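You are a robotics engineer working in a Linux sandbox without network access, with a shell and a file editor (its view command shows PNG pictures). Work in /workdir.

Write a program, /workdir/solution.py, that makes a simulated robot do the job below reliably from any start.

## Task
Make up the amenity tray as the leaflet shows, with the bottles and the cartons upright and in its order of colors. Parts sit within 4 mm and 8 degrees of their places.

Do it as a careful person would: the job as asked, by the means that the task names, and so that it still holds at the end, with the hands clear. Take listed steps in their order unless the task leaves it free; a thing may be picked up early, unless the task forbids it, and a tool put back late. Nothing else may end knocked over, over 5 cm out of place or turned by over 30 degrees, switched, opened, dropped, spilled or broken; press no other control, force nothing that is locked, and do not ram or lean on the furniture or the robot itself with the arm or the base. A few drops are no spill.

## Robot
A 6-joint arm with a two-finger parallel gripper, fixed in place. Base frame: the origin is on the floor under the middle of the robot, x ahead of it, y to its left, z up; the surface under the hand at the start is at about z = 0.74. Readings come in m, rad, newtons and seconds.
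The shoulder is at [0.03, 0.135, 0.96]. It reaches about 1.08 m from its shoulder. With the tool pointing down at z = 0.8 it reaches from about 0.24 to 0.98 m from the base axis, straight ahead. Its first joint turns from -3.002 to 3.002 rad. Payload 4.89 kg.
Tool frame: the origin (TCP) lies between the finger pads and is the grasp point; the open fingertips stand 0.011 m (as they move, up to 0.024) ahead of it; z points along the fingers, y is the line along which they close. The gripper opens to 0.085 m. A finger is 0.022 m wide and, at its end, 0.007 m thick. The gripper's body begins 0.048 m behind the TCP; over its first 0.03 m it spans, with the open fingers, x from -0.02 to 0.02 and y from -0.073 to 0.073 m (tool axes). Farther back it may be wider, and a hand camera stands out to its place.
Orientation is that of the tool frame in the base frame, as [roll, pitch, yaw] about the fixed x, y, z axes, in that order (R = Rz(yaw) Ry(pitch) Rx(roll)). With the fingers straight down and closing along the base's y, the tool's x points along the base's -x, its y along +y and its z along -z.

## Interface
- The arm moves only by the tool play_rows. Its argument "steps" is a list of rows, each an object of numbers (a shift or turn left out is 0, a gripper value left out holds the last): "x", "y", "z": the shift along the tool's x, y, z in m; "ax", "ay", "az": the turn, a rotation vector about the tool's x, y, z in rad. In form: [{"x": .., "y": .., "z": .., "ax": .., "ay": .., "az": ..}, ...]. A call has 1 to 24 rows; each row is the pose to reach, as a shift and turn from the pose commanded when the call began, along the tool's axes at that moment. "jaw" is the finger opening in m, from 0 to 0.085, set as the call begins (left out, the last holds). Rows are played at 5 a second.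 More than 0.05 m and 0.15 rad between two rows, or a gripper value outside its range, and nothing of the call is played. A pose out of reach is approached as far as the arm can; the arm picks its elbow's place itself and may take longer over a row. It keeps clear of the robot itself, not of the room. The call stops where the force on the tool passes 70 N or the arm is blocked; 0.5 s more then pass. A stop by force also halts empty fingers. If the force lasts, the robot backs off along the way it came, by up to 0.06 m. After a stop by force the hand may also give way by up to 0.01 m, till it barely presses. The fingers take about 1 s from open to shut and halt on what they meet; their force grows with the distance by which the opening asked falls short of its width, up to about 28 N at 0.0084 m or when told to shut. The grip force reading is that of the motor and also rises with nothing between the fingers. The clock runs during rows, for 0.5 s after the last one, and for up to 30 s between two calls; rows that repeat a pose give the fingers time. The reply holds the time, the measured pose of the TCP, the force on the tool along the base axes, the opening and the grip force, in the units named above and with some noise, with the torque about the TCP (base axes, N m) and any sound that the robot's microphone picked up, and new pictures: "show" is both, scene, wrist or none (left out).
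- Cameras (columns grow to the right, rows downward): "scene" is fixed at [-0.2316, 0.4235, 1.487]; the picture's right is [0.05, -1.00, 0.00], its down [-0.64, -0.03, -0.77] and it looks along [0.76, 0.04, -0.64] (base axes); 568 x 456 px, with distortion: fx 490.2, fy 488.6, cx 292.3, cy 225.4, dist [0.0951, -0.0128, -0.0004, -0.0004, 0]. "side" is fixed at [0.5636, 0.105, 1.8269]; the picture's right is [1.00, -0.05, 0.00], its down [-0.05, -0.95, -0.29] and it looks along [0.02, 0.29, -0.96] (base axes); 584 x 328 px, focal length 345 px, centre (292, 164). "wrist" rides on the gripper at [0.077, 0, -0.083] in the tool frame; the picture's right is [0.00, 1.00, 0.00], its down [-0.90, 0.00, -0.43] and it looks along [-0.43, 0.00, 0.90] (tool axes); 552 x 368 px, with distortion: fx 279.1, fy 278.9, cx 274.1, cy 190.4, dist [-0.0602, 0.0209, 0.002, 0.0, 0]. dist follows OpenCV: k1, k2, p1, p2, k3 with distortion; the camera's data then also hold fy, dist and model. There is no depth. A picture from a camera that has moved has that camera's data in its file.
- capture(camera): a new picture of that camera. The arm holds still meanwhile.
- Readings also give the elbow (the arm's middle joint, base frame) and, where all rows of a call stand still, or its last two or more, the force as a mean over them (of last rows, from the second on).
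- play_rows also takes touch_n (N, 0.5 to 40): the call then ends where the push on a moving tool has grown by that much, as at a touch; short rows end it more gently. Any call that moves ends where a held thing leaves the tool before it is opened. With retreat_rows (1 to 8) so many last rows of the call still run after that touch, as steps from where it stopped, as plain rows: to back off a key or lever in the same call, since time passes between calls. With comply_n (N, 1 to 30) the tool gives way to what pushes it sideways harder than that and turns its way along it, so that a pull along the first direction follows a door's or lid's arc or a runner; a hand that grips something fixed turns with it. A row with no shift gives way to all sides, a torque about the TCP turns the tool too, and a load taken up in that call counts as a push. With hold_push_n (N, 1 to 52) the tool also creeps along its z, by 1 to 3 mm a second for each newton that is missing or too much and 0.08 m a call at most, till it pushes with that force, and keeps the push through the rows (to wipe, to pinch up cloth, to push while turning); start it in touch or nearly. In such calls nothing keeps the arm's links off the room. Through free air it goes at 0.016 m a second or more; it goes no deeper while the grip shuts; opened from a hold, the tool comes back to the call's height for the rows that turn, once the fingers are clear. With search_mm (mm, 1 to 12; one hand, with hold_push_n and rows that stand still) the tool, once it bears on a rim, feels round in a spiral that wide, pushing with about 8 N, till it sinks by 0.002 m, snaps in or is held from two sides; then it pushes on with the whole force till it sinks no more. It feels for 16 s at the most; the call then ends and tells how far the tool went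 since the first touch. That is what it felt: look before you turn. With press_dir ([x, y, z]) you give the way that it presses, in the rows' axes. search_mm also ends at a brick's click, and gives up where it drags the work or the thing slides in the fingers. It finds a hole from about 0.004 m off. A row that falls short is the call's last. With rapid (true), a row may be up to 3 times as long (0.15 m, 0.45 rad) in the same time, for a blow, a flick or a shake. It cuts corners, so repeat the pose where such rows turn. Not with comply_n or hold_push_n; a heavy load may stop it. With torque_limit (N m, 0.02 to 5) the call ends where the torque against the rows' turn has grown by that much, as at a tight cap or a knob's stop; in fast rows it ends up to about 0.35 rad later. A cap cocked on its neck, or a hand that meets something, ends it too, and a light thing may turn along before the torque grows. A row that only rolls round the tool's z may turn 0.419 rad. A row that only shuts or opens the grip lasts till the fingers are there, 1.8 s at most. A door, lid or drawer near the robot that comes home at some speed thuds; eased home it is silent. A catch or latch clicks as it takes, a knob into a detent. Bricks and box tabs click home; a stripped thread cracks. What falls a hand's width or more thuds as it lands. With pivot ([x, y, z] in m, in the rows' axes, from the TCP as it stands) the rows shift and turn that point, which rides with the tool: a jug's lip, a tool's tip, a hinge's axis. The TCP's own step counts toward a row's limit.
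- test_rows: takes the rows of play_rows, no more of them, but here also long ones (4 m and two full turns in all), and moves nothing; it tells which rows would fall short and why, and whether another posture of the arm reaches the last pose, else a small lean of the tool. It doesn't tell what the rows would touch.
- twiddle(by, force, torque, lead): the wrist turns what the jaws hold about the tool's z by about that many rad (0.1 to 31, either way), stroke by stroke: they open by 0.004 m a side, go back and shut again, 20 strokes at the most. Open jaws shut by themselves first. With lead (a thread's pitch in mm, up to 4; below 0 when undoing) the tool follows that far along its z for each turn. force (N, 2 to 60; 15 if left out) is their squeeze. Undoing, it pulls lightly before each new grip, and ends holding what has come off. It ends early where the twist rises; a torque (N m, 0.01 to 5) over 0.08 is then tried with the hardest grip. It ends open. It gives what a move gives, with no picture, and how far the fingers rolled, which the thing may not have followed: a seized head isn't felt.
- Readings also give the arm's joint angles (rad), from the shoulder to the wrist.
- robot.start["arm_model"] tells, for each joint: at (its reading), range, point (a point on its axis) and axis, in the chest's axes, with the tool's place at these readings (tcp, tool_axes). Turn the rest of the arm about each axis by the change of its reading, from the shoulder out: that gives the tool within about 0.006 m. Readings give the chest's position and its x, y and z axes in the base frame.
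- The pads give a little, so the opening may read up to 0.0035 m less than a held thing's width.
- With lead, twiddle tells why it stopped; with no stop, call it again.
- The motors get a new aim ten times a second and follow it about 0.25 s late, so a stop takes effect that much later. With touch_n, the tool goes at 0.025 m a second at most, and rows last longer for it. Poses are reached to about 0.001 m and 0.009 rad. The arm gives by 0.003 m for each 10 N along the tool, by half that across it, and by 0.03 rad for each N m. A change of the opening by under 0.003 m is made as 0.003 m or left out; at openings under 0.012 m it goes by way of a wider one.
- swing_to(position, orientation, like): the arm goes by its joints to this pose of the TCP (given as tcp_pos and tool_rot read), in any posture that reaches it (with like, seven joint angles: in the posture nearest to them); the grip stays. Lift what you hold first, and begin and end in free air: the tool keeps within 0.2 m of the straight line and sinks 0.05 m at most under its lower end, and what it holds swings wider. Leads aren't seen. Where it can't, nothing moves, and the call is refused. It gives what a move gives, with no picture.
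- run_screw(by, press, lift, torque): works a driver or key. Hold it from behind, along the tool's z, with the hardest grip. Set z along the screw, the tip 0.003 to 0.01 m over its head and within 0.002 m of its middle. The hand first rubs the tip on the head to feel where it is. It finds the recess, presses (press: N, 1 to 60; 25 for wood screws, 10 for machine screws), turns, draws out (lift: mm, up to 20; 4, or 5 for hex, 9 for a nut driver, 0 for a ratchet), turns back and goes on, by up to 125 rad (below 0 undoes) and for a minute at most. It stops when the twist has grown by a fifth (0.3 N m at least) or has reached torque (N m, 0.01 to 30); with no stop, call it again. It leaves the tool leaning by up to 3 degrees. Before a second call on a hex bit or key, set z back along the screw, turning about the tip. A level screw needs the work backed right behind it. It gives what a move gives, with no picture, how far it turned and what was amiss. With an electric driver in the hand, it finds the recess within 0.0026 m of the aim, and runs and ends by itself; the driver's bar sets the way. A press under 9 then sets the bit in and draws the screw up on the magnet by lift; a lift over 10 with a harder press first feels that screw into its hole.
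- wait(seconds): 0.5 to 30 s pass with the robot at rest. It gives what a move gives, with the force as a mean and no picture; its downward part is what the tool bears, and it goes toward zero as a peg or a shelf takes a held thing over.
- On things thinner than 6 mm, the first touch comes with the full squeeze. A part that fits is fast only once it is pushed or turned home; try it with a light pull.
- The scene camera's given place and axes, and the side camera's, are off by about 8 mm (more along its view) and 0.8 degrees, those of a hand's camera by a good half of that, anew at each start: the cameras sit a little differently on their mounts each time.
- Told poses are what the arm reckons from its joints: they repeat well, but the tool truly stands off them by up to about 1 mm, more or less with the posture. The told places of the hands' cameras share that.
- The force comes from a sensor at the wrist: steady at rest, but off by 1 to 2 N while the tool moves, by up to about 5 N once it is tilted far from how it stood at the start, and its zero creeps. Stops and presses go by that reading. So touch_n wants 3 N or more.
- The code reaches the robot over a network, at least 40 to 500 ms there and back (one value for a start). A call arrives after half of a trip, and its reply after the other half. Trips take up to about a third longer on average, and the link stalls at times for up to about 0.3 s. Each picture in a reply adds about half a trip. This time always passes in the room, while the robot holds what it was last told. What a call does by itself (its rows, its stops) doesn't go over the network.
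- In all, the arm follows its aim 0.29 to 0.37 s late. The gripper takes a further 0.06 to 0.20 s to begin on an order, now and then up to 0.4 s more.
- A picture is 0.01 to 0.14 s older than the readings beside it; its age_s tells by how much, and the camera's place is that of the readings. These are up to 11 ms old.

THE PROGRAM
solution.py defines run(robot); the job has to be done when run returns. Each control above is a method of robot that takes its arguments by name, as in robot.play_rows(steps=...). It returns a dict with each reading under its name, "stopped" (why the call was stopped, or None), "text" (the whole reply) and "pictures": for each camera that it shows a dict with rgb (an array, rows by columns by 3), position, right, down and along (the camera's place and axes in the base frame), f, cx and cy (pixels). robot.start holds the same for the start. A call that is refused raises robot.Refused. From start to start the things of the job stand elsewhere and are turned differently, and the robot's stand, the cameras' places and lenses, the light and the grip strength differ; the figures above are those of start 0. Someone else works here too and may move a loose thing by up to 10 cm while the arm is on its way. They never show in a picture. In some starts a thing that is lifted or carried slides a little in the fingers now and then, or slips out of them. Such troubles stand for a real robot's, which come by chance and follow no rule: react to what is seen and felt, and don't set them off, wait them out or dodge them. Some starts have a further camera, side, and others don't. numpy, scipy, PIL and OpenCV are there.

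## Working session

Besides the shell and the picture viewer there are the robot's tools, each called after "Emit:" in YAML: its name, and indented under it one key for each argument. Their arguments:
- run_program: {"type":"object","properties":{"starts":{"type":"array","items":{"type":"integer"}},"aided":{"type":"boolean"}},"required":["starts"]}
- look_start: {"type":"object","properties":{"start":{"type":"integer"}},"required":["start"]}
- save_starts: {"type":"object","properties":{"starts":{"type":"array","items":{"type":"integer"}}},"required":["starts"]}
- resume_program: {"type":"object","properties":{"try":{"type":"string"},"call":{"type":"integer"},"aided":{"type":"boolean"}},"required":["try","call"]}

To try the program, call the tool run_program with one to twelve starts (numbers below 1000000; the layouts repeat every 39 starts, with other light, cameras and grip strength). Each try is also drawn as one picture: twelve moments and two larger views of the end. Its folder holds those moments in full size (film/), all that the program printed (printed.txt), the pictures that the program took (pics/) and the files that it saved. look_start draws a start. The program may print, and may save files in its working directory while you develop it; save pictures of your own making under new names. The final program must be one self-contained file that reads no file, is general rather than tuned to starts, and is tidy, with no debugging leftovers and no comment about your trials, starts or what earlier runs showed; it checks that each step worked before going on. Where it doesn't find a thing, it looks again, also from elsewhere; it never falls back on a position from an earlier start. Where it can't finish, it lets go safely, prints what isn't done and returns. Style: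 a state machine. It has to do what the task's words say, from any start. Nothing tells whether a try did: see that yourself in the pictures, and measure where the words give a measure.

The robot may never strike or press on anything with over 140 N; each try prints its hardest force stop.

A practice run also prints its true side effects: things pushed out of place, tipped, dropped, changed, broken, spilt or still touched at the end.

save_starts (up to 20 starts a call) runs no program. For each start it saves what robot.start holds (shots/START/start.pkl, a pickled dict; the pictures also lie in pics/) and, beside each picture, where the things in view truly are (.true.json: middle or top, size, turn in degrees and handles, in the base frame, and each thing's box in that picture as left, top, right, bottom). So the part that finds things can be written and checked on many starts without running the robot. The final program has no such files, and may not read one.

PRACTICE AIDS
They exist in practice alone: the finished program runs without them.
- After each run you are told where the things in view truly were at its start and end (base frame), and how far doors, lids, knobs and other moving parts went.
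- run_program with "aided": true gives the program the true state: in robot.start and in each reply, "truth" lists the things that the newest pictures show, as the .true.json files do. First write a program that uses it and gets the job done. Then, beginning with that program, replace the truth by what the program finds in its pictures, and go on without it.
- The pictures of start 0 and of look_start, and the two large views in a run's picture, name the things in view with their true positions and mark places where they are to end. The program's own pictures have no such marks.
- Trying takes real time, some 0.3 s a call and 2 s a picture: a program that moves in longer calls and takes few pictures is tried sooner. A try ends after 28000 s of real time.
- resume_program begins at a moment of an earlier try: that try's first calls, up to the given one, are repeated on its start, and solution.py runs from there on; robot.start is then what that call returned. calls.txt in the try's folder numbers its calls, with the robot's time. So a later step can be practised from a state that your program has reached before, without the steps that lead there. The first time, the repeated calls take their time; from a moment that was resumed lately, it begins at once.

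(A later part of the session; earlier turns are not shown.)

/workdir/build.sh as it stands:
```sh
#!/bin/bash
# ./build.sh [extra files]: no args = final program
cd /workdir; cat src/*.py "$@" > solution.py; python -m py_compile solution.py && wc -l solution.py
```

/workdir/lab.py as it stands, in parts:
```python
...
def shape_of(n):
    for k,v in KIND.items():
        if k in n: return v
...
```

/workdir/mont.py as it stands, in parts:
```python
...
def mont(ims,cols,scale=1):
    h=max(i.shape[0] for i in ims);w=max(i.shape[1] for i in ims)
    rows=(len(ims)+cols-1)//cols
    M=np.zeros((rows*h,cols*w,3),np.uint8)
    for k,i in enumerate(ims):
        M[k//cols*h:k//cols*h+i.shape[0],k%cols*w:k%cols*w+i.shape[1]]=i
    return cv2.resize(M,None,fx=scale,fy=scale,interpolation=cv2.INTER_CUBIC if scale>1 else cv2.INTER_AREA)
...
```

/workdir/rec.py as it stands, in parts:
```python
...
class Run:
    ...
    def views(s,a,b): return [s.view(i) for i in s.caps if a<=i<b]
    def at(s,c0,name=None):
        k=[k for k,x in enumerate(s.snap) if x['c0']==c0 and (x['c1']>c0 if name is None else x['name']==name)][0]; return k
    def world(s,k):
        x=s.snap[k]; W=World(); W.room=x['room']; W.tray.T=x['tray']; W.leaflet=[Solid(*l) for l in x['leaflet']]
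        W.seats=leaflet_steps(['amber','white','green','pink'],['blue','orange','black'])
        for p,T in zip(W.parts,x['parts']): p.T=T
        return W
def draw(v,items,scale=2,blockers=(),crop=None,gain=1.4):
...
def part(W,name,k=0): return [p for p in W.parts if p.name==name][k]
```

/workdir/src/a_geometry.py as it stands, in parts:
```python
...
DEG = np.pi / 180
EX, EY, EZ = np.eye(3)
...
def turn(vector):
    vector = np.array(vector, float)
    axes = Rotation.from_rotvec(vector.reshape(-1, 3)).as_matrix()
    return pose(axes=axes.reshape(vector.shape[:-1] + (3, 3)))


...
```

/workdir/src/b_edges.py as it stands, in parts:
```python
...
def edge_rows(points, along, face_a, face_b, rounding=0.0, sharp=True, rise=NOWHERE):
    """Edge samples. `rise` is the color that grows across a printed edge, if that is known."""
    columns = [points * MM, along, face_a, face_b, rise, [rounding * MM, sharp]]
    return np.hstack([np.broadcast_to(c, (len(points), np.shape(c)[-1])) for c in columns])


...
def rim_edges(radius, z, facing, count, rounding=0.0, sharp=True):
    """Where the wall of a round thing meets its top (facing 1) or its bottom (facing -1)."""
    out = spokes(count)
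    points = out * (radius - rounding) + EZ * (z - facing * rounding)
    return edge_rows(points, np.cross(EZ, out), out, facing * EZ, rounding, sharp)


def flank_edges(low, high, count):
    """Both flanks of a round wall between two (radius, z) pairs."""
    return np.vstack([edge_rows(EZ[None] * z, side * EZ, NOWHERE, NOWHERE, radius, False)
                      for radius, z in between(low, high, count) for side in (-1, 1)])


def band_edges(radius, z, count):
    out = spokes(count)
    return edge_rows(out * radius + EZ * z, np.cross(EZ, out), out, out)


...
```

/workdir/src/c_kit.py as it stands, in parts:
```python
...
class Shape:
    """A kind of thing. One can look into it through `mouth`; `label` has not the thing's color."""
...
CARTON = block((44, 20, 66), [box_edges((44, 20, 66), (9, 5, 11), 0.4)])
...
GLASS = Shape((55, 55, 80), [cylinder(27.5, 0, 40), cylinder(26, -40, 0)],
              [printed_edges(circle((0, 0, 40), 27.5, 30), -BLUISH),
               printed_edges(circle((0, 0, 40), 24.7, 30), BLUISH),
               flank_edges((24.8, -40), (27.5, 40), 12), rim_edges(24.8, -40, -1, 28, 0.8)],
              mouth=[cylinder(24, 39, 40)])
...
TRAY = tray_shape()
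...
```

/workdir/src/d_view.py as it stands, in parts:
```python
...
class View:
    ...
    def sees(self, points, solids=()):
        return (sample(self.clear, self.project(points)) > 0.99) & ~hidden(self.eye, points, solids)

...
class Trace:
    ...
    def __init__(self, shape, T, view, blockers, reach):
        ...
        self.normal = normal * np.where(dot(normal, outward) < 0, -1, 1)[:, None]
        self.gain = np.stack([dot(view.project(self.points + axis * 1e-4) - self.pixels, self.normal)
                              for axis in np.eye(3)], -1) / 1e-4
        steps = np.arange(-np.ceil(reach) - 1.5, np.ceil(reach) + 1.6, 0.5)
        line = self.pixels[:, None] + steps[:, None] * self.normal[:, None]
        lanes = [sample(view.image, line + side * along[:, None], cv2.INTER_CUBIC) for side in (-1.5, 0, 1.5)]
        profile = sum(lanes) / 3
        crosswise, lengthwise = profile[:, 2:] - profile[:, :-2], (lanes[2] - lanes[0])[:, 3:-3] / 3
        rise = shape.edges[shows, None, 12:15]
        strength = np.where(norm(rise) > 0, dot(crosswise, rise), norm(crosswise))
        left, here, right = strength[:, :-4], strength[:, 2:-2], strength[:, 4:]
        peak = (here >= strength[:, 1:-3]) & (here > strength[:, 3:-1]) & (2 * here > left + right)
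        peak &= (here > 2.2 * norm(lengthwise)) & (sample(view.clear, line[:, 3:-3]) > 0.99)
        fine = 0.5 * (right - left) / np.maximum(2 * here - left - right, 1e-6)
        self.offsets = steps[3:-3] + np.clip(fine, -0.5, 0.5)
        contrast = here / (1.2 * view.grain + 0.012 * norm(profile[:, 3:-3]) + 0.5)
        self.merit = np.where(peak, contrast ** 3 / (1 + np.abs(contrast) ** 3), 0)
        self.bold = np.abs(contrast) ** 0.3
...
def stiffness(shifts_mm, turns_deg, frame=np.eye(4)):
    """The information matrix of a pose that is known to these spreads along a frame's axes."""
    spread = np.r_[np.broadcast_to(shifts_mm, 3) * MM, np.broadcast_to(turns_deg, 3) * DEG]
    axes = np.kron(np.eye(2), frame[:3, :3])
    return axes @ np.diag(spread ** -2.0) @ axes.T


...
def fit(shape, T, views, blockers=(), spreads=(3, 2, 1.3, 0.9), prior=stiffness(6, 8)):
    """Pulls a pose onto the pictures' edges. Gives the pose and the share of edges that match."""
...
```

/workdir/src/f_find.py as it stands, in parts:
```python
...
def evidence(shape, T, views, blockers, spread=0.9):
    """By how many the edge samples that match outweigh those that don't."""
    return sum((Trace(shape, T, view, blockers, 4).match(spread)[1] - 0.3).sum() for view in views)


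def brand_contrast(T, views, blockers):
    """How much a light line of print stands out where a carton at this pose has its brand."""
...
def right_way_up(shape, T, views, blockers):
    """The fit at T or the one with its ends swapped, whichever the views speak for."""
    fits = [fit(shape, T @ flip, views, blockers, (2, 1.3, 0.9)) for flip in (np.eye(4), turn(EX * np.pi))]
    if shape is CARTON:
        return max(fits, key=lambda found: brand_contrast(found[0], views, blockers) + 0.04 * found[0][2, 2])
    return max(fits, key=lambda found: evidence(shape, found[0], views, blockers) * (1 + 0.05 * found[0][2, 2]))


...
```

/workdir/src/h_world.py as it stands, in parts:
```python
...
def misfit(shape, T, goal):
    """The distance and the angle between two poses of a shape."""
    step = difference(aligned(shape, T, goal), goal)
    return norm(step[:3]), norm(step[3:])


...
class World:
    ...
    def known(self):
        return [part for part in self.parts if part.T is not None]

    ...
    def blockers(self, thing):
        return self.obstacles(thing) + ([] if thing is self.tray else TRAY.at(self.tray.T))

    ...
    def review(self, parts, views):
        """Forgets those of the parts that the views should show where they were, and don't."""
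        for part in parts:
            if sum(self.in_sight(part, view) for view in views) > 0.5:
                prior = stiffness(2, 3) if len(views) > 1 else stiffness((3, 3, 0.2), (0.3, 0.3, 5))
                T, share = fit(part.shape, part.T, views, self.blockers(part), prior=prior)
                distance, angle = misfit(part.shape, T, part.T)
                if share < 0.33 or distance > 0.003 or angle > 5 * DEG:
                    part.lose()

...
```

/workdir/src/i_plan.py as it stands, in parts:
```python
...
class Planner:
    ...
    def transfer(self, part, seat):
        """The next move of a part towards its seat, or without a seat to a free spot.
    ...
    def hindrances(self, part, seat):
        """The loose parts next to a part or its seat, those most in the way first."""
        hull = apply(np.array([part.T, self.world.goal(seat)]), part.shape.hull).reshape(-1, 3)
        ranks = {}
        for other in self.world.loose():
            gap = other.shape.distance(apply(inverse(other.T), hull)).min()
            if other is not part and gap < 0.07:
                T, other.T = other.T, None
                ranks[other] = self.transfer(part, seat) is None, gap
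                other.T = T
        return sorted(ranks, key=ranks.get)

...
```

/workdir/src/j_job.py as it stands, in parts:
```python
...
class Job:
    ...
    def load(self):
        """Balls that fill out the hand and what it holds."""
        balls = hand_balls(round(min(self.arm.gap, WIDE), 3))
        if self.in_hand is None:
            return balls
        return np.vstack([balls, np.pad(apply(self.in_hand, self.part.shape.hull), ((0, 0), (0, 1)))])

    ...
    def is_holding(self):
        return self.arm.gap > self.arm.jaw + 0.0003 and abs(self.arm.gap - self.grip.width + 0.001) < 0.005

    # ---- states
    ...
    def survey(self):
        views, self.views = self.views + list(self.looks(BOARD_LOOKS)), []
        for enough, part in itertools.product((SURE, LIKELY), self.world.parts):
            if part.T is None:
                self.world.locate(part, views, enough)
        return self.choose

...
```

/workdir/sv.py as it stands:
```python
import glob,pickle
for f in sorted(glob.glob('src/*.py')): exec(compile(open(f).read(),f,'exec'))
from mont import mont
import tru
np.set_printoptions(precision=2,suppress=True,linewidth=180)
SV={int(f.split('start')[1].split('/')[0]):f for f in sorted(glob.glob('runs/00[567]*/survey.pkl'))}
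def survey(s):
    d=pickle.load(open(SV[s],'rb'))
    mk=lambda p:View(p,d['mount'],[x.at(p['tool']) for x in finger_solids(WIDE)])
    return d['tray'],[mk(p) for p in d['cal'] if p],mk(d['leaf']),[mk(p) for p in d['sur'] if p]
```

View /workdir/v/a.png

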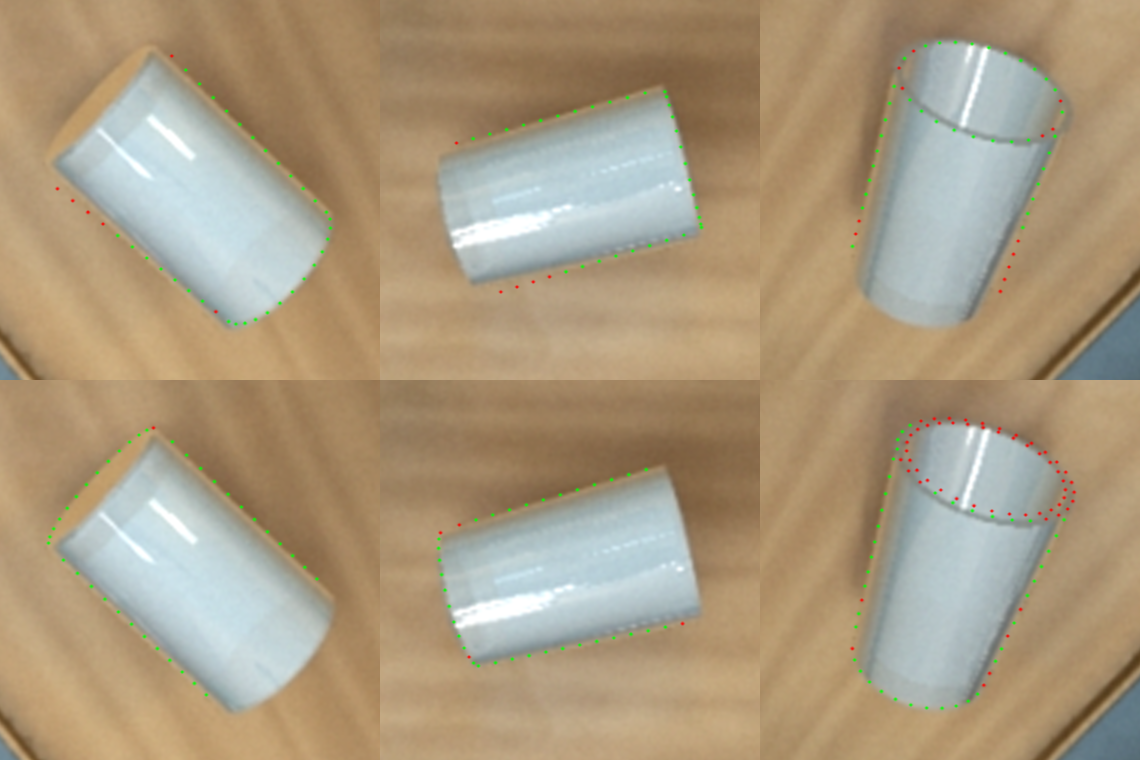

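```bash
cd /workdir && python - <<'EOF'
import re
def sub(f,a,b):
    s=open(f).read(); assert s.count(a)==1,(f,a,s.count(a)); open(f,'w').write(s.replace(a,b))
open('ed.py','w').write('''def sub(f,a,b):
    import glob; f=glob.glob('src/'+f+'*')[0] if not f.endswith('.py') else f
    s=open(f).read(); assert s.count(a)==1,(f,a,s.count(a)); open(f,'w').write(s.replace(a,b))
''')
sub('src/d_view.py',"rise = shape.edges[shows, None, 12:15]\n","rise = shape.edges[shows, None, 12:15] * (T[2, 2] > 0.4)\n")
sub('src/b_edges.py','"""Edge samples. `rise` is the color that grows across a printed edge, if that is known."""','"""Edge samples. `rise` is the color that grows across the edge while the thing faces up."""')
sub('src/c_kit.py',"""               flank_edges((24.8, -40), (27.5, 40), 12), rim_edges(24.8, -40, -1, 28, 0.8)],""","""               rim_edges(27.5, 40, 1, 20, sharp=False), flank_edges((24.8, -40), (27.5, 40), 12),
               rim_edges(24.8, -40, -1, 28, 0.8)],""")
EOF
cat lab.py | head -30; cat t_world.py
cat > t1.py <<'EOF'
from rec import *
def both(p,V,W):
    o=[]
    for f in (np.eye(4),turn(EX*np.pi)):
        T,s=fit(p.shape,p.T@f,V,W.blockers(p),(2,1.3,.9)); o+=[T[2,2].round(1),round(s,2),round(evidence(p.shape,T,V,W.blockers(p)))]
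    print(*o)
R=Run('009_start12')
for c in (284,396,433):
    k=R.at(c);x=R.snap[k];W=R.world(k);p=W.parts[x['part']];both(p,R.views(c,x['c1']),W)
EOF
python t1.py
```

```text
from sv import *
KIND={'stand':STAND,'bottle':BOTTLE,'saucer':SAUCER,'wrapped':SOAP,'rinsing':GLASS,'cover':COVER,'carton':CARTON}
def shape_of(n):
    for k,v in KIND.items():
        if k in n: return v
if __name__=='__main__':
  out={}
  for s in sorted(SV):
    tray,cal,leaf,sur=survey(s);views=cal+sur
    d,T=tru.load(s);L=[]
    T=[t for t in T if shape_of(t['name'])]
    rough=[pose(t['centre'])@turn(EZ*t['yaw']*DEG) for t in T]
    for i,t in enumerate(T):
        sh=shape_of(t['name'])
        bl=[x.at(tray) for x in TRAY.solids]+[x.at(rough[j]) for j,u in enumerate(T) if j!=i and u['tilt']<30 for x in shape_of(u['name']).solids]
        vs=[v for v in views if v.sees(np.array([t['centre']]))[0]]
        H=[rough[i]]
        if t['tilt']>45:
            H=[pose(t['centre'])@turn(EZ*a*DEG)@turn(EY*t['tilt']*DEG)@turn(EZ*r*DEG) for a in range(0,360 if sh.is_round else 180,15) for r in ((0,) if sh.is_round else (0,90))]
        elif t['tilt']>1:
            H=[nudged(rough[i],np.r_[0,0,0,a*t['tilt']*DEG]) for a in spokes(8)]
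        if len(H)>1: H=[max((fit(sh,h,vs,(),(3,1.5),stiffness(1,8)) for h in H),key=lambda f:f[1])[0]]
        P,q=fit(sh,H[0],vs,bl,prior=stiffness(1.5,3))
        L.append((t['name'],P,q,len(vs)))
    out[s]=L
    print(s,len(L),' '.join(f"{q:.2f}/{n}" for _,_,q,n in L),'maxd %.1f'%max(norm(P[:3,3]-t['centre'])*1e3 for (_,P,_,_),t in zip(L,T)),flush=True)
  pickle.dump(out,open('labels.pkl','wb'))
from t_find import *
cv2.setNumThreads(1)
PL=pickle.load(open('plans.pkl','rb'))
for s in map(int,sys.argv[1:]):
    tray,cal,leaf,sur=survey(s);views=cal+sur;b=white_balance(cal,tray);t0=time.time()
    for v in views: v.balance=b
    W=World();W.room=W.tray.T=tray;W.leaflet=[x.at(PL[s]) for x in LEAFLET];W.seats=leaflet_steps(['amber','white','green','pink'],['blue','orange','black']);out=[]
    for en in (SURE,LIKELY):
        for p in W.parts:
            if p.T is None:
                if en==LIKELY: out.append('second '+p.name)
                W.locate(p,views,en)
    E=[]
    for p in W.parts:
        if p.T is None: out.append('MISSING '+p.name);continue
        e=min(err(p.shape,p.T,U) for m,U,_,_ in LB[s] if shape_of(m) is p.shape and COL.get(cname(m),cname(m))==p.color);E.append(e)
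        if e[0]>1.5 or e[1]>3 or p.T[2,2]<-.5: out.append(f'{p.name} {e[0]:.1f} {e[1]:.1f} {p.T[2,2]:.1f}')
    t1=time.time();P=Planner(W,Kinematics(tru.load(s)[0]))
    for seat in W.seats:
        c=[p for p in W.known() if seat.takes(p) and p not in W.seated()]
        if not c: continue
        p=c[0]
        for k in range(4):
            r=P.transfer(p,seat)
            if r is None: out.append('NOPLAN '+p.name);break
            g,tool,stop=r;tl=np.arccos(min(1,-tool[2,2]))/DEG
            if tl>3 or stop is not None or k: out.append(f'{p.name}: t{tl:.0f} w{g.width*1e3:.0f} c{g.cost:.1f}'+('' if stop is None else f' via z{stop[2,2]:.0f}'))
            if stop is None: break
            p.T=stop
        p.T=W.goal(seat)
    print(s,np.max(E,0),round(t1-t0),round(time.time()-t1),' | '.join(out),flush=True)
-0.1 0.64 50 0.0 0.74 89
-1.0 0.8 81 1.0 0.34 12
0.0 0.73 66 -0.1 0.6 59
```

```bash
cd /workdir && cat > t1.py <<'EOF'
from rec import *
from lab import shape_of
LB=pickle.load(open('labels.pkl','rb'))
def both(sh,T0,V,bl):
    o=[]
    for f in (np.eye(4),turn(EX*np.pi)):
        T,s=fit(sh,T0@f,V,bl,(2,1.3,.9)); o+=[T[2,2].round(1),round(s,2),round(evidence(sh,T,V,bl))]
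    return ' '.join(map(str,o))
G2=Shape((55,55,80),GLASS.solids,[GLASS.edges,band_edges(25,-32,24)],GLASS.mouth)
ims=[]
for s in (2,3,27,36,10,12):
    tray,cal,leaf,sur=survey(s);V=cal+sur
    for n,T,_,_ in LB[s]:
        if shape_of(n) is GLASS and (T[2,2]<.9 or s==12):
            bl=TRAY.at(tray)+[x for m,U,_,_ in LB[s] if U is not T for x in shape_of(m).at(U)]
            vs=[v for v in V if v.sees(T[None,:3,3])[0]]
            print(s,both(GLASS,T,vs,bl),'|',both(G2,T,vs,bl))
R=Run('009_start12')
for c in (284,396,433):
    k=R.at(c);x=R.snap[k];W=R.world(k);p=W.parts[x['part']];V=R.views(c,x['c1']);print(both(GLASS,p.T,V,W.blockers(p)),'|',both(G2,p.T,V,W.blockers(p)))
EOF
python t1.py
```

```text
2 0.1 0.73 105 -0.1 0.59 110 | 0.1 0.64 98 -0.1 0.53 100
3 0.0 0.74 116 -0.1 0.6 141 | 0.0 0.67 111 -0.1 0.56 134
27 0.1 0.62 91 -0.1 0.5 102 | 0.1 0.55 83 -0.1 0.46 91
36 0.1 0.54 44 -0.1 0.54 48 | 0.1 0.46 36 -0.1 0.49 41Traceback (most recent call last):
  File "/workdir/t1.py", line 12, in <module>
    tray,cal,leaf,sur=survey(s);V=cal+sur
                      ~~~~~~^^^
  File "/workdir/sv.py", line 8, in survey
    d=pickle.load(open(SV[s],'rb'))
                       ~~^^^
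KeyError: 12
```

```bash
cd /workdir && cat > t2.py <<'EOF'
from rec import *
from lab import shape_of
LB=pickle.load(open('labels.pkl','rb'))
ims=[]
for s in (3,27):
    tray,cal,leaf,sur=survey(s);V=cal+sur
    for n,T,_,_ in LB[s]:
        if shape_of(n) is GLASS and (T[2,2]<.9):
            bl=TRAY.at(tray)+[x for m,U,_,_ in LB[s] if U is not T for x in shape_of(m).at(U)]
            vs=[v for v in V if v.sees(T[None,:3,3])[0]][-5:]; print(len(vs),[t['tilt'] for t in tru.load(s)[1] if t['name']==n])
            for f in (np.eye(4),turn(EX*np.pi)):
                U,q=fit(GLASS,T@f,vs,bl,(2,1.3,.9)); ims+=[draw(v,[(GLASS,U)],3,bl,280) for v in vs]
cv2.imwrite('v/a.png',mont(ims,5))
EOF
python t2.py
```

```text
5 [0, 88]
5 [0, 88]
```

View /workdir/v/a.png

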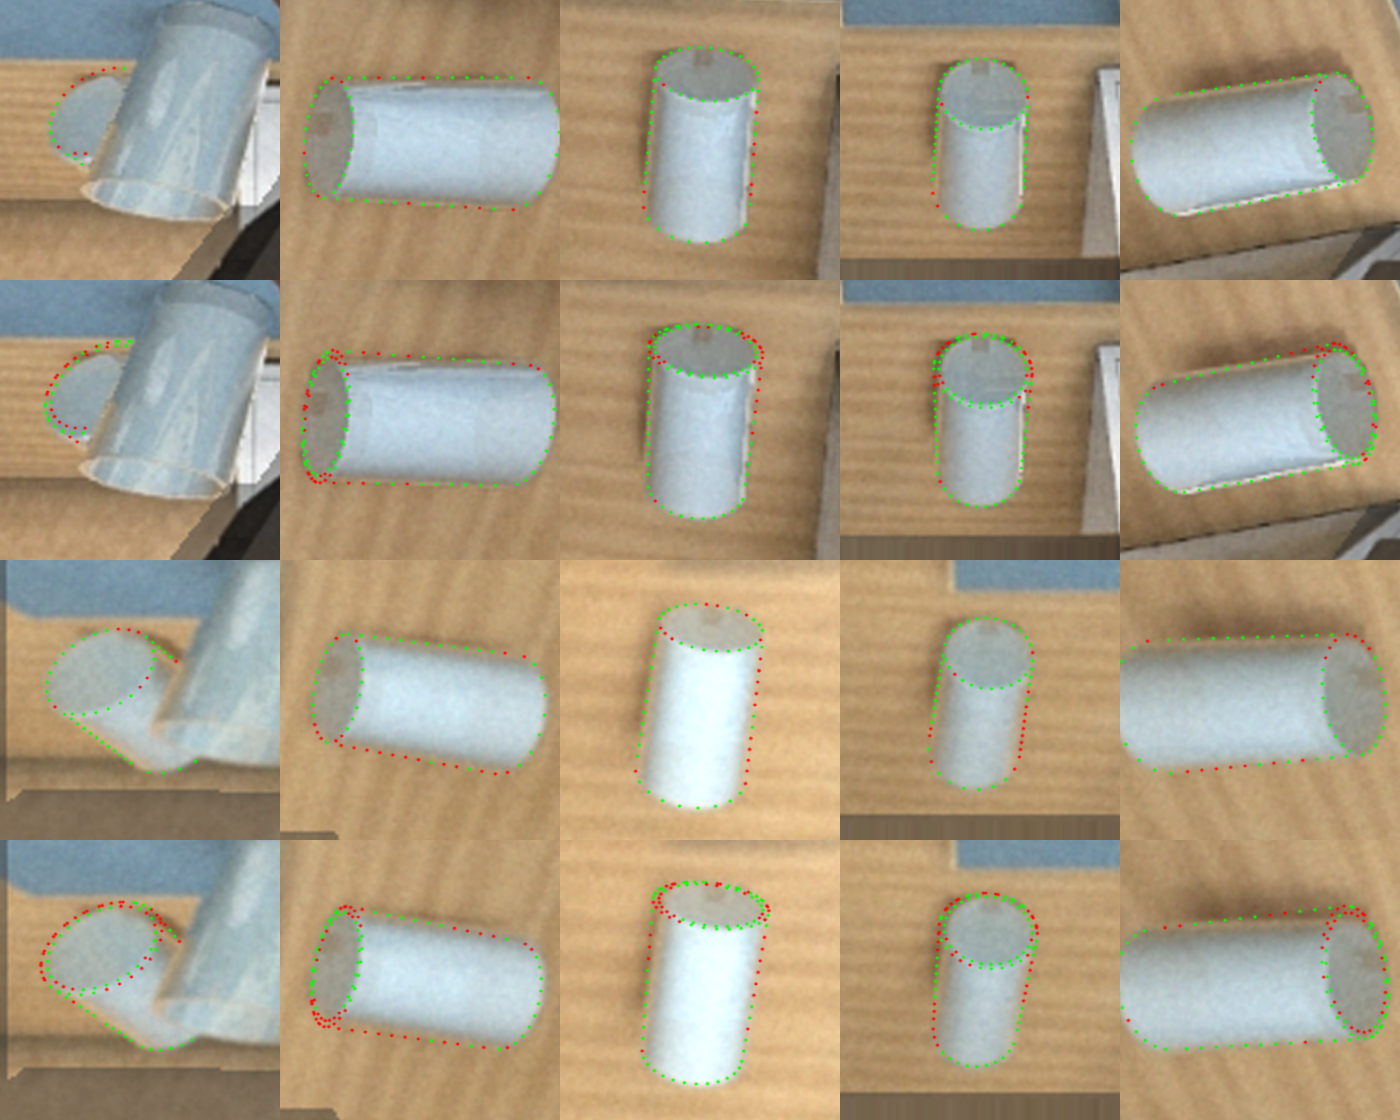

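```bash
cd /workdir && cat > t1.py <<'EOF'
from rec import *
from lab import shape_of
LB=pickle.load(open('labels.pkl','rb'))
def both(sh,T0,V,bl):
    o=[]
    for f in (np.eye(4),turn(EX*np.pi)):
        T,s=fit(sh,T0@f,V,bl,(2,1.3,.9,.6)); o+=[round(s,2)]
    return ' '.join(map(str,o))
G2=Shape((55,55,80),GLASS.solids,[rim_edges(27.5,40,1,28),rim_edges(24.8,-40,-1,28,.8),flank_edges((24.8, -40), (27.5, 40), 12)],GLASS.mouth)
G3=Shape((55,55,80),GLASS.solids,[rim_edges(27.5,40,1,28),rim_edges(24.8,-40,-1,28,.8)],GLASS.mouth)
def show(T,V,bl): print(T[2,2].round(2),*[both(g,T,V,bl)+' |' for g in (GLASS,G2,G3)])
for s in (2,3,27,36,10,15,28):
    tray,cal,leaf,sur=survey(s);V=cal+sur
    for n,T,_,_ in LB[s]:
        if shape_of(n) is GLASS and (T[2,2]<.9 or s in(10,15,28)):
            bl=TRAY.at(tray)+[x for m,U,_,_ in LB[s] if U is not T for x in shape_of(m).at(U)]
            vs=[v for v in V if v.sees(T[None,:3,3])[0]]; print(s,end=' ');show(T,vs,bl)
R=Run('009_start12')
for c in (284,396,433):
    k=R.at(c);x=R.snap[k];W=R.world(k);p=W.parts[x['part']];V=R.views(c,x['c1']);show(p.T,V,W.blockers(p))
EOF
python t1.py
```

```text
2 0.06 0.63 0.48 | 0.63 0.5 | 0.68 0.52 |
3 0.06 0.66 0.48 | 0.66 0.55 | 0.66 0.55 |
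27 0.06 0.53 0.39 | 0.54 0.42 | 0.54 0.43 |
36 0.09 0.46 0.45 | 0.46 0.48 | 0.46 0.45 |
10 1.0 0.7 0.55 | 0.72 0.55 | 0.79 0.61 |
10 0.95 0.67 0.54 | 0.72 0.58 | 0.79 0.64 |
15 1.0 0.74 0.57 | 0.71 0.57 | 0.76 0.7 |
15 0.96 0.71 0.58 | 0.72 0.56 | 0.8 0.62 |
28 1.0 0.67 0.48 | 0.66 0.47 | 0.73 0.63 |
28 0.95 0.6 0.52 | 0.67 0.53 | 0.79 0.62 |
-0.08 0.55 0.66 | 0.54 0.64 | 0.5 0.67 |
-1.0 0.68 0.29 | 0.68 0.47 | 0.7 0.42 |
0.05 0.66 0.48 | 0.67 0.5 | 0.75 0.53 |
```

```bash
cd /workdir && python - <<'EOF'
from ed import sub
sub('f_find','''    fits = [fit(shape, T @ flip, views, blockers, (2, 1.3, 0.9)) for flip in (np.eye(4), turn(EX * np.pi))]
    if shape is CARTON:
        return max(fits, key=lambda found: brand_contrast(found[0], views, blockers) + 0.04 * found[0][2, 2])
    return max(fits, key=lambda found: evidence(shape, found[0], views, blockers) * (1 + 0.05 * found[0][2, 2]))
''','''    def merit(T):
        if shape is CARTON:
            return brand_contrast(T, views, blockers) + 0.04 * T[2, 2]
        if shape is GLASS:
            return fit(shape, T, views, blockers, (0.6,))[1] + np.clip(T[2, 2] / 2, -0.03, 0.03)
        return evidence(shape, T, views, blockers) * (1 + 0.05 * T[2, 2])

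    fits = [fit(shape, T @ flip, views, blockers, (2, 1.3, 0.9)) for flip in (np.eye(4), turn(EX * np.pi))]
    return max(fits, key=lambda found: merit(found[0]))
''')
sub('h_world','''                prior = stiffness(2, 3) if len(views) > 1 else stiffness((3, 3, 0.2), (0.3, 0.3, 5))
                T, share = fit(part.shape, part.T, views, self.blockers(part), prior=prior)
                distance, angle = misfit(part.shape, T, part.T)
                if share < 0.33 or distance > 0.003 or angle > 5 * DEG:
''','''                prior = stiffness(2, 3) if len(views) > 1 else stiffness((1, 1, 0.5), (0.3, 0.3, 3))
                T, share = fit(part.shape, part.T, views, self.blockers(part), prior=prior)
                distance, angle = misfit(part.shape, T, part.T)
                if share < 0.33 or distance > (0.003 if len(views) > 1 else 0.005) or angle > 5 * DEG:
''')
sub('j_job','''        return self.arm.gap > self.arm.jaw + 0.0003 and abs(self.arm.gap - self.grip.width + 0.001) < 0.005
''','''        return self.arm.jaw + 0.0012 < self.arm.gap < self.grip.width + 0.004
''')
sub('i_plan','''            if other is not part and gap < 0.07:
                T, other.T = other.T, None
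                ranks[other] = self.transfer(part, seat) is None, gap
                other.T = T
''','''            if other is not part and gap < 0.07:
                T, other.T = other.T, None
                ranks[other] = self.transfer(part, seat) is None, gap
                other.T = T
''')
EOF
./build.sh dev.py
python - <<'EOF'
import pickle,numpy as np,glob
for d in glob.glob('runs/00[89]*'):
    st,calls,snap=pickle.load(open(d+'/rec.pkl','rb'))
    x=[(c[1]['jaw']*1e3,(c[2]['finger_gap']-c[1]['jaw'])*1e3,c[2]['grip_force']) for c in calls if 'jaw' in c[1] and c[2]['grip_force']<3]
    print(sorted(set((round(a),round(b,1),f) for a,b,f in x))[::3])
st,calls,snap=pickle.load(open('runs/009_start12/rec.pkl','rb'))
print([(c[2]['finger_gap'],c[2]['grip_force']) for c in calls[150:158] if 'finger_gap' in c[2]])
EOF
```

```text
1773 solution.py
[(38, -0.4, 0.0), (50, 0.0, 0.0), (50, 0.4, 0.1), (74, 0.3, 0.1), (85, -0.2, 0.1), (85, 0.3, 0.2)]
[(38, 0.0, 0.0), (38, 0.4, 0.2), (50, 0.4, 0.2), (64, 0.5, 0.1), (72, 0.5, 0.0), (74, 0.3, 0.0), (85, -0.2, 0.1), (85, 0.3, 0.2)]
[(38, 0.2, 0.0), (50, 0.0, 0.1), (50, 0.4, 0.2), (64, 0.4, 0.0), (72, 0.4, 0.0), (74, 0.5, 0.1), (78, 0.3, 0.0)]
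[(38, 0.5, 0.0), (54, -0.0, 0.1), (72, 0.0, 0.0), (72, 0.4, 0.1), (72, 0.7, 0.1), (74, 0.9, 0.0), (85, 0.3, 0.0)]
[(0.036, 20.6), (0.0324, 0.1), (0.0324, 0.0), (0.0324, 0.0), (0.0324, 0.0), (0.0324, 0.0), (0.0324, 0.0)]
```

```bash
cd /workdir && python - <<'EOF'
from ed import sub
sub('j_job','''        return self.arm.jaw + 0.0012 < self.arm.gap < self.grip.width + 0.004
''','''        return self.arm.jaw + 0.001 < self.arm.gap < self.grip.width + 0.004 and self.arm.squeeze > 1.5
''')
sub('g_arm','''        self.gap, self.stopped = reply["finger_gap"], reply["stopped"]
''','''        self.gap, self.squeeze, self.stopped = reply["finger_gap"], reply["grip_force"], reply["stopped"]
''')
EOF
./build.sh dev.py; ls runs/008_start12; (for i in $(seq 150); do free -m | awk '/Mem/{print $3,$7}' ; sleep 10; done > /tmp/mem.txt 2>&1 &)
```

```text
1773 solution.py
calls.txt
film
film.png
log.txt
pics
printed.txt
rec.pkl
solution.py
```

Emit:
run_program:
  starts: [39,41,42,45,66,75,77,49]

```text
start 39: the program ran to its end; ended at 1343 s after 690 calls; force stops 0; side effects: none; picture: runs/010_start39/film.png
truly, at the start (base frame, m): bamboo bottle stand middle [0.479, 0.698, 0.766], turned -45.0 degrees; guest shampoo bottle middle [0.441, 0.654, 0.794], turned 147.0 degrees; guest conditioner bottle middle [0.314, 0.782, 0.756], turned -133.0 degrees; guest body wash bottle middle [0.28, 0.75, 0.756], turned 45.0 degrees; guest lotion bottle middle [0.361, 0.483, 0.794], turned 54.0 degrees; soap saucer middle [0.234, 0.51, 0.755], turned -128.0 degrees; wrapped soap middle [0.397, 0.567, 0.761], turned -122.0 degrees; frosted rinsing glass middle [0.841, 0.325, 0.79], turned -45.0 degrees; glass cover middle [0.753, 0.237, 0.756], turned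 -170.0 degrees; frosted rinsing glass middle [0.945, 0.222, 0.79], turned -66.0 degrees; glass cover middle [0.858, 0.189, 0.756], turned 121.0 degrees; dental kit carton middle [0.804, 0.145, 0.783], turned -77.0 degrees; shower cap carton middle [0.688, 0.165, 0.783], turned -134.0 degrees; cotton pad carton middle [0.742, 0.142, 0.783], turned -45.0 degrees; amenity tray middle [0.587, 0.396, 0.762], turned -45.0 degrees
truly, at the end (base frame, m): bamboo bottle stand middle [0.574, 0.48, 0.772], turned 135.0 degrees; guest shampoo bottle middle [0.529, 0.525, 0.806], turned -143.0 degrees; guest conditioner bottle middle [0.558, 0.496, 0.806], turned -129.0 degrees; guest body wash bottle middle [0.588, 0.466, 0.806], turned -32.0 degrees; guest lotion bottle middle [0.618, 0.435, 0.806], turned 121.0 degrees; soap saucer middle [0.485, 0.436, 0.772], turned -45.0 degrees; wrapped soap middle [0.485, 0.436, 0.784], turned 135.0 degrees; frosted rinsing glass middle [0.661, 0.39, 0.796], turned 85.0 degrees; glass cover middle [0.661, 0.39, 0.831], turned -59.0 degrees; frosted rinsing glass middle [0.708, 0.342, 0.796], turned 172.0 degrees; glass cover middle [0.708, 0.342, 0.831], turned 85.0 degrees; dental kit carton middle [0.554, 0.364, 0.789], turned 135.0 degrees; shower cap carton middle [0.596, 0.322, 0.789], turned -45.0 degrees; cotton pad carton middle [0.637, 0.281, 0.789], turned -45.0 degrees; amenity tray middle [0.587, 0.396, 0.762], turned -45.0 degrees; amenity board middle [0.605, 0.414, 0.745], turned -45.0 degrees
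The tray is made up as the leaflet shows.

start 41: the program ran to its end; ended at 2774 s after 1404 calls; force stops 0; side effects: none; picture: runs/010_start41/film.png
truly, at the start (base frame, m): bamboo bottle stand middle [0.363, 0.785, 0.766], turned 41.0 degrees; guest shampoo bottle middle [0.493, 0.735, 0.794], turned -176.0 degrees; guest conditioner bottle middle [0.404, 0.696, 0.794], turned 35.0 degrees; guest body wash bottle middle [0.18, 0.726, 0.756], turned 43.0 degrees; guest lotion bottle middle [0.368, 0.635, 0.794], turned 131.0 degrees; soap saucer middle [0.26, 0.606, 0.759], turned -45.0 degrees; wrapped soap middle [0.337, 0.528, 0.761], turned -45.0 degrees; frosted rinsing glass middle [0.806, 0.361, 0.79], turned -45.0 degrees; glass cover middle [0.739, 0.293, 0.756], turned -45.0 degrees; frosted rinsing glass middle [0.944, 0.4, 0.766], turned -37.0 degrees; glass cover middle [0.853, 0.177, 0.756], turned -179.0 degrees; dental kit carton middle [0.844, 0.078, 0.762], turned -54.0 degrees; shower cap carton middle [0.52, 0.286, 0.783], turned -58.0 degrees; cotton pad carton middle [0.669, 0.232, 0.783], turned 115.0 degrees
truly, at the end (base frame, m): bamboo bottle stand middle [0.539, 0.517, 0.772], turned 135.0 degrees; guest shampoo bottle middle [0.494, 0.561, 0.806], turned -137.0 degrees; guest conditioner bottle middle [0.524, 0.531, 0.806], turned 79.0 degrees; guest body wash bottle middle [0.553, 0.502, 0.806], turned 128.0 degrees; guest lotion bottle middle [0.584, 0.473, 0.806], turned -90.0 degrees; soap saucer middle [0.45, 0.471, 0.772], turned -44.0 degrees; wrapped soap middle [0.449, 0.471, 0.784], turned 136.0 degrees; frosted rinsing glass middle [0.674, 0.379, 0.796], turned 48.0 degrees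; glass cover middle [0.674, 0.379, 0.831], turned 61.0 degrees; frosted rinsing glass middle [0.627, 0.426, 0.796], turned 0.0 degrees; glass cover middle [0.106, 0.552, 0.746], turned 161.0 degrees; dental kit carton middle [0.52, 0.399, 0.789], turned -45.0 degrees; shower cap carton middle [0.561, 0.359, 0.789], turned 135.0 degrees; cotton pad carton middle [0.601, 0.318, 0.789], turned -45.0 degrees; amenity tray middle [0.552, 0.432, 0.762], turned -45.0 degrees; amenity board middle [0.569, 0.449, 0.745], turned -45.0 degrees
Not done, as these are not in their places: glass, glass, glass cover, glass cover.

start 42: the program ran to its end; ended at 7220 s after 3606 calls; force stops 0; side effects: none; picture: runs/010_start42/film.png
truly, at the start (base frame, m): bamboo bottle stand middle [0.443, 0.663, 0.766], turned -45.0 degrees; guest shampoo bottle middle [0.363, 0.569, 0.794], turned -41.0 degrees; guest conditioner bottle middle [0.271, 0.729, 0.756], turned -137.0 degrees; guest body wash bottle middle [0.394, 0.626, 0.794], turned 12.0 degrees; guest lotion bottle middle [0.436, 0.583, 0.794], turned -161.0 degrees; soap saucer middle [0.235, 0.557, 0.759], turned -98.0 degrees; wrapped soap middle [0.337, 0.457, 0.761], turned -45.0 degrees; frosted rinsing glass middle [0.816, 0.307, 0.79], turned 156.0 degrees; glass cover middle [0.754, 0.208, 0.756], turned -31.0 degrees; frosted rinsing glass middle [0.959, 0.317, 0.766], turned 134.0 degrees; glass cover middle [0.797, 0.107, 0.756], turned 73.0 degrees; dental kit carton middle [0.76, 0.053, 0.783], turned -45.0 degrees; shower cap carton middle [0.602, 0.128, 0.783], turned -41.0 degrees; cotton pad carton middle [0.67, 0.128, 0.783], turned -64.0 degrees; amenity tray middle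 [0.552, 0.361, 0.762], turned -45.0 degrees; amenity board middle [0.569, 0.378, 0.745], turned -45.0 degrees
truly, at the end (base frame, m): bamboo bottle stand middle [0.284, 0.305, 0.756], turned 180.0 degrees; guest shampoo bottle middle [0.212, 0.374, 0.784], turned -25.0 degrees; guest conditioner bottle middle [0.353, 0.234, 0.784], turned -28.0 degrees; guest body wash bottle middle [0.68, -0.15, 0.784], turned -58.0 degrees; guest lotion bottle middle [0.113, 0.417, 0.784], turned -51.0 degrees; soap saucer middle [0.672, -0.085, 0.749], turned 105.0 degrees; wrapped soap middle [0.538, -0.007, 0.751], turned -120.0 degrees; frosted rinsing glass middle [0.496, 0.091, 0.766], turned -4.0 degrees; glass cover middle [0.619, -0.025, 0.746], turned 98.0 degrees; frosted rinsing glass middle [0.397, 0.134, 0.78], turned 153.0 degrees; glass cover middle [0.072, 0.516, 0.746], turned -177.0 degrees; dental kit carton middle [0.079, 0.452, 0.773], turned -45.0 degrees; shower cap carton middle [0.572, 0.297, 0.789], turned -43.0 degrees; cotton pad carton middle [0.615, 0.257, 0.789], turned 137.0 degrees; amenity tray middle [0.561, 0.37, 0.762], turned -43.0 degrees; amenity board middle [0.569, 0.378, 0.745], turned -45.0 degrees
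Not done, as these are not in their places: bottle stand, amber bottle, white bottle, green bottle, pink bottle, glass, glass, glass cover, glass cover, saucer, soap, blue carton.

start 45: the program ran to its end; ended at 2439 s after 1120 calls; force stops 0; side effects: none; picture: runs/010_start45/film.png
truly, at the start (base frame, m): bamboo bottle stand middle [0.428, 0.822, 0.765], turned 148.0 degrees; guest shampoo bottle middle [0.348, 0.649, 0.794], turned 102.0 degrees; guest conditioner bottle middle [0.327, 0.796, 0.794], turned -140.0 degrees; guest body wash bottle middle [0.238, 0.715, 0.794], turned 164.0 degrees; guest lotion bottle middle [0.374, 0.701, 0.794], turned 67.0 degrees; soap saucer middle [0.192, 0.603, 0.759], turned 24.0 degrees; wrapped soap middle [0.308, 0.581, 0.761], turned 20.0 degrees; frosted rinsing glass middle [0.776, 0.366, 0.79], turned 28.0 degrees; glass cover middle [0.73, 0.292, 0.756], turned -30.0 degrees; frosted rinsing glass middle [0.89, 0.331, 0.79], turned -16.0 degrees; glass cover middle [0.805, 0.243, 0.756], turned 57.0 degrees; dental kit carton middle [0.761, 0.154, 0.783], turned -148.0 degrees; shower cap carton middle [0.537, 0.26, 0.783], turned 162.0 degrees; cotton pad carton middle [0.661, 0.227, 0.783], turned 172.0 degrees
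truly, at the end (base frame, m): bamboo bottle stand middle [0.429, 0.823, 0.765], turned 148.0 degrees; guest shampoo bottle middle [0.348, 0.649, 0.794], turned 102.0 degrees; guest conditioner bottle middle [0.602, 0.057, 0.784], turned 149.0 degrees; guest body wash bottle middle [0.238, 0.715, 0.794], turned 164.0 degrees; guest lotion bottle middle [0.374, 0.701, 0.794], turned 67.0 degrees; soap saucer middle [0.414, 0.506, 0.772], turned 136.0 degrees; wrapped soap middle [0.414, 0.506, 0.784], turned 136.0 degrees; frosted rinsing glass middle [0.59, 0.46, 0.796], turned -144.0 degrees; glass cover middle [0.589, 0.46, 0.831], turned 56.0 degrees; frosted rinsing glass middle [0.638, 0.413, 0.796], turned -79.0 degrees; glass cover middle [0.105, 0.552, 0.746], turned -47.0 degrees; dental kit carton middle [0.484, 0.433, 0.789], turned -45.0 degrees; shower cap carton middle [0.525, 0.393, 0.789], turned 135.0 degrees; cotton pad carton middle [0.566, 0.352, 0.789], turned -44.0 degrees; amenity tray middle [0.516, 0.467, 0.762], turned -45.0 degrees; amenity board middle [0.534, 0.485, 0.745], turned -45.0 degrees
Not done, as these are not in their places: bottle stand, amber bottle, white bottle, green bottle, pink bottle, glass, glass, glass cover, glass cover.

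start 66: the program ran to its end; ended at 704 s after 335 calls; force stops 0; side effects: none; picture: runs/010_start66/film.png
truly, at the start (base frame, m): bamboo bottle stand middle [0.309, 0.934, 0.766], turned 166.0 degrees; guest shampoo bottle middle [0.24, 0.556, 0.794], turned -148.0 degrees; guest conditioner bottle middle [0.275, 0.807, 0.794], turned 58.0 degrees; guest body wash bottle middle [0.157, 0.802, 0.794], turned -10.0 degrees; guest lotion bottle middle [0.379, 0.824, 0.794], turned -85.0 degrees; soap saucer middle [0.078, 0.686, 0.756], turned 34.0 degrees; wrapped soap middle [0.198, 0.601, 0.761], turned 33.0 degrees; frosted rinsing glass middle [0.7, 0.467, 0.79], turned -45.0 degrees; glass cover middle [0.646, 0.397, 0.756], turned 105.0 degrees; frosted rinsing glass middle [0.896, 0.445, 0.766], turned 128.0 degrees; glass cover middle [0.697, 0.288, 0.756], turned -7.0 degrees; dental kit carton middle [0.654, 0.23, 0.783], turned -45.0 degrees; shower cap carton middle [0.569, 0.337, 0.783], turned -40.0 degrees; cotton pad carton middle [0.537, 0.289, 0.783], turned 17.0 degrees; amenity tray middle [0.445, 0.537, 0.762], turned -45.0 degrees; amenity board middle [0.463, 0.555, 0.745], turned -45.0 degrees
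truly, at the end (base frame, m): bamboo bottle stand middle [0.309, 0.934, 0.766], turned 166.0 degrees; guest shampoo bottle middle [0.24, 0.556, 0.794], turned -148.0 degrees; guest conditioner bottle middle [0.275, 0.807, 0.794], turned 58.0 degrees; guest body wash bottle middle [0.157, 0.802, 0.794], turned -10.0 degrees; guest lotion bottle middle [0.6, 0.057, 0.784], turned 119.0 degrees; soap saucer middle [0.344, 0.576, 0.772], turned -45.0 degrees; wrapped soap middle [0.343, 0.576, 0.784], turned 135.0 degrees; frosted rinsing glass middle [0.519, 0.531, 0.796], turned -106.0 degrees; glass cover middle [0.519, 0.532, 0.831], turned -138.0 degrees; frosted rinsing glass middle [0.568, 0.483, 0.796], turned -103.0 degrees; glass cover middle [0.568, 0.483, 0.831], turned -106.0 degrees; dental kit carton middle [0.413, 0.505, 0.789], turned 135.0 degrees; shower cap carton middle [0.454, 0.464, 0.789], turned -45.0 degrees; cotton pad carton middle [0.495, 0.422, 0.789], turned 135.0 degrees; amenity tray middle [0.445, 0.537, 0.762], turned -45.0 degrees; amenity board middle [0.463, 0.555, 0.745], turned -45.0 degrees
Not done, as these are not in their places: bottle stand, amber bottle, white bottle, green bottle, pink bottle.

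start 75: the program ran to its end; ended at 954 s after 482 calls; force stops 0; side effects: none; picture: runs/010_start75/film.png
truly, at the start (base frame, m): bamboo bottle stand middle [0.517, 0.769, 0.766], turned 49.0 degrees; guest shampoo bottle middle [0.489, 0.45, 0.794], turned -176.0 degrees; guest conditioner bottle middle [0.386, 0.75, 0.794], turned -25.0 degrees; guest body wash bottle middle [0.311, 0.777, 0.756], turned 44.0 degrees; guest lotion bottle middle [0.537, 0.679, 0.794], turned -45.0 degrees; soap saucer middle [0.309, 0.572, 0.755], turned 176.0 degrees; wrapped soap middle [0.445, 0.588, 0.761], turned -33.0 degrees; frosted rinsing glass middle [0.956, 0.412, 0.79], turned 58.0 degrees; glass cover middle [0.845, 0.329, 0.756], turned -45.0 degrees; frosted rinsing glass middle [1.073, 0.213, 0.766], turned -129.0 degrees; glass cover middle [0.919, 0.28, 0.756], turned -69.0 degrees; dental kit carton middle [0.905, 0.188, 0.783], turned 121.0 degrees; shower cap carton middle [0.724, 0.221, 0.783], turned -15.0 degrees; cotton pad carton middle [0.774, 0.29, 0.783], turned 157.0 degrees; amenity tray middle [0.658, 0.467, 0.762], turned -45.0 degrees; amenity board middle [0.675, 0.484, 0.745], turned -45.0 degrees
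truly, at the end (base frame, m): bamboo bottle stand middle [0.646, 0.55, 0.772], turned 135.0 degrees; guest shampoo bottle middle [0.601, 0.595, 0.806], turned 20.0 degrees; guest conditioner bottle middle [0.631, 0.566, 0.806], turned -114.0 degrees; guest body wash bottle middle [0.661, 0.536, 0.806], turned 52.0 degrees; guest lotion bottle middle [0.69, 0.506, 0.806], turned 96.0 degrees; soap saucer middle [0.556, 0.507, 0.772], turned 135.0 degrees; wrapped soap middle [0.556, 0.506, 0.784], turned 135.0 degrees; frosted rinsing glass middle [0.309, 0.478, 0.766], turned -59.0 degrees; glass cover middle [0.779, 0.021, 0.746], turned -99.0 degrees; frosted rinsing glass middle [1.073, 0.213, 0.766], turned -129.0 degrees; glass cover middle [0.567, 0.233, 0.746], turned 106.0 degrees; dental kit carton middle [0.625, 0.434, 0.789], turned -45.0 degrees; shower cap carton middle [0.666, 0.393, 0.789], turned 135.0 degrees; cotton pad carton middle [0.707, 0.352, 0.789], turned -45.0 degrees; amenity tray middle [0.658, 0.467, 0.762], turned -45.0 degrees; amenity board middle [0.675, 0.484, 0.745], turned -45.0 degrees
Not done, as these are not in their places: glass, glass, glass cover, glass cover.

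start 77: the program ran to its end; ended at 3410 s after 1742 calls; force stops 0; side effects: none; picture: runs/010_start77/film.png
truly, at the start (base frame, m): bamboo bottle stand middle [0.514, 0.804, 0.766], turned -45.0 degrees; guest shampoo bottle middle [0.452, 0.665, 0.794], turned -45.0 degrees; guest conditioner bottle middle [0.362, 0.745, 0.794], turned -39.0 degrees; guest body wash bottle middle [0.415, 0.72, 0.794], turned -72.0 degrees; guest lotion bottle middle [0.502, 0.714, 0.794], turned -45.0 degrees; soap saucer middle [0.276, 0.668, 0.759], turned -12.0 degrees; wrapped soap middle [0.393, 0.62, 0.761], turned 73.0 degrees; frosted rinsing glass middle [0.916, 0.39, 0.79], turned 163.0 degrees; glass cover middle [0.809, 0.364, 0.756], turned -45.0 degrees; frosted rinsing glass middle [0.966, 0.252, 0.785], turned -125.0 degrees; glass cover middle [0.83, 0.248, 0.756], turned 153.0 degrees; dental kit carton middle [0.91, 0.136, 0.762], turned 49.0 degrees; shower cap carton middle [0.741, 0.297, 0.783], turned 165.0 degrees; cotton pad carton middle [0.716, 0.23, 0.783], turned -110.0 degrees; amenity tray middle [0.622, 0.502, 0.762], turned -45.0 degrees; amenity board middle [0.64, 0.52, 0.745], turned -45.0 degrees
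truly, at the end (base frame, m): bamboo bottle stand middle [0.61, 0.588, 0.772], turned -44.0 degrees; guest shampoo bottle middle [0.566, 0.631, 0.806], turned 55.0 degrees; guest conditioner bottle middle [0.595, 0.602, 0.806], turned 111.0 degrees; guest body wash bottle middle [0.626, 0.572, 0.806], turned -158.0 degrees; guest lotion bottle middle [0.655, 0.544, 0.806], turned 169.0 degrees; soap saucer middle [0.522, 0.542, 0.772], turned -44.0 degrees; wrapped soap middle [0.522, 0.542, 0.784], turned 136.0 degrees; frosted rinsing glass middle [0.672, 0.476, 0.81], turned -106.0 degrees; glass cover middle [0.567, 0.233, 0.746], turned 4.0 degrees; frosted rinsing glass middle [0.284, 0.505, 0.78], turned 18.0 degrees; glass cover middle [0.707, 0.092, 0.746], turned -32.0 degrees; dental kit carton middle [0.592, 0.471, 0.789], turned -44.0 degrees; shower cap carton middle [0.634, 0.43, 0.789], turned 135.0 degrees; cotton pad carton middle [0.675, 0.39, 0.789], turned -44.0 degrees; amenity tray middle [0.624, 0.504, 0.762], turned -44.0 degrees; amenity board middle [0.64, 0.52, 0.745], turned -45.0 degrees
Not done, as these are not in their places: glass, glass, glass cover, glass cover.

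start 49: the program ran to its end; ended at 2622 s after 1241 calls; force stops 0; side effects: none; picture: runs/010_start49/film.png
truly, at the start (base frame, m): bamboo bottle stand middle [0.328, 0.836, 0.766], turned -64.0 degrees; guest shampoo bottle middle [0.394, 0.73, 0.794], turned 37.0 degrees; guest conditioner bottle middle [0.238, 0.677, 0.794], turned -98.0 degrees; guest body wash bottle middle [0.181, 0.75, 0.794], turned -3.0 degrees; guest lotion bottle middle [0.333, 0.671, 0.794], turned 1.0 degrees; soap saucer middle [0.067, 0.604, 0.755], turned -81.0 degrees; wrapped soap middle [0.207, 0.534, 0.761], turned -131.0 degrees; frosted rinsing glass middle [0.73, 0.421, 0.79], turned -75.0 degrees; glass cover middle [0.645, 0.342, 0.756], turned 32.0 degrees; frosted rinsing glass middle [0.856, 0.346, 0.785], turned 97.0 degrees; glass cover middle [0.676, 0.184, 0.756], turned -132.0 degrees; dental kit carton middle [0.826, 0.214, 0.75], turned -150.0 degrees; shower cap carton middle [0.532, 0.197, 0.783], turned 8.0 degrees; cotton pad carton middle [0.6, 0.213, 0.783], turned -45.0 degrees
truly, at the end (base frame, m): bamboo bottle stand middle [0.433, 0.551, 0.772], turned 135.0 degrees; guest shampoo bottle middle [0.388, 0.594, 0.806], turned 140.0 degrees; guest conditioner bottle middle [0.418, 0.566, 0.806], turned -149.0 degrees; guest body wash bottle middle [0.448, 0.536, 0.806], turned -46.0 degrees; guest lotion bottle middle [0.477, 0.507, 0.806], turned -90.0 degrees; soap saucer middle [0.344, 0.507, 0.772], turned -45.0 degrees; wrapped soap middle [0.344, 0.507, 0.784], turned 135.0 degrees; frosted rinsing glass middle [0.521, 0.461, 0.796], turned 127.0 degrees; glass cover middle [0.035, 0.55, 0.746], turned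 -83.0 degrees; frosted rinsing glass middle [0.169, 0.416, 0.766], turned 49.0 degrees; glass cover middle [0.52, 0.461, 0.831], turned -84.0 degrees; dental kit carton middle [0.413, 0.434, 0.789], turned -45.0 degrees; shower cap carton middle [0.454, 0.393, 0.789], turned 135.0 degrees; cotton pad carton middle [0.495, 0.352, 0.789], turned -45.0 degrees; amenity tray middle [0.445, 0.467, 0.762], turned -45.0 degrees; amenity board middle [0.463, 0.485, 0.745], turned -45.0 degrees
Not done, as these are not in their places: glass, glass, glass cover, glass cover.
```

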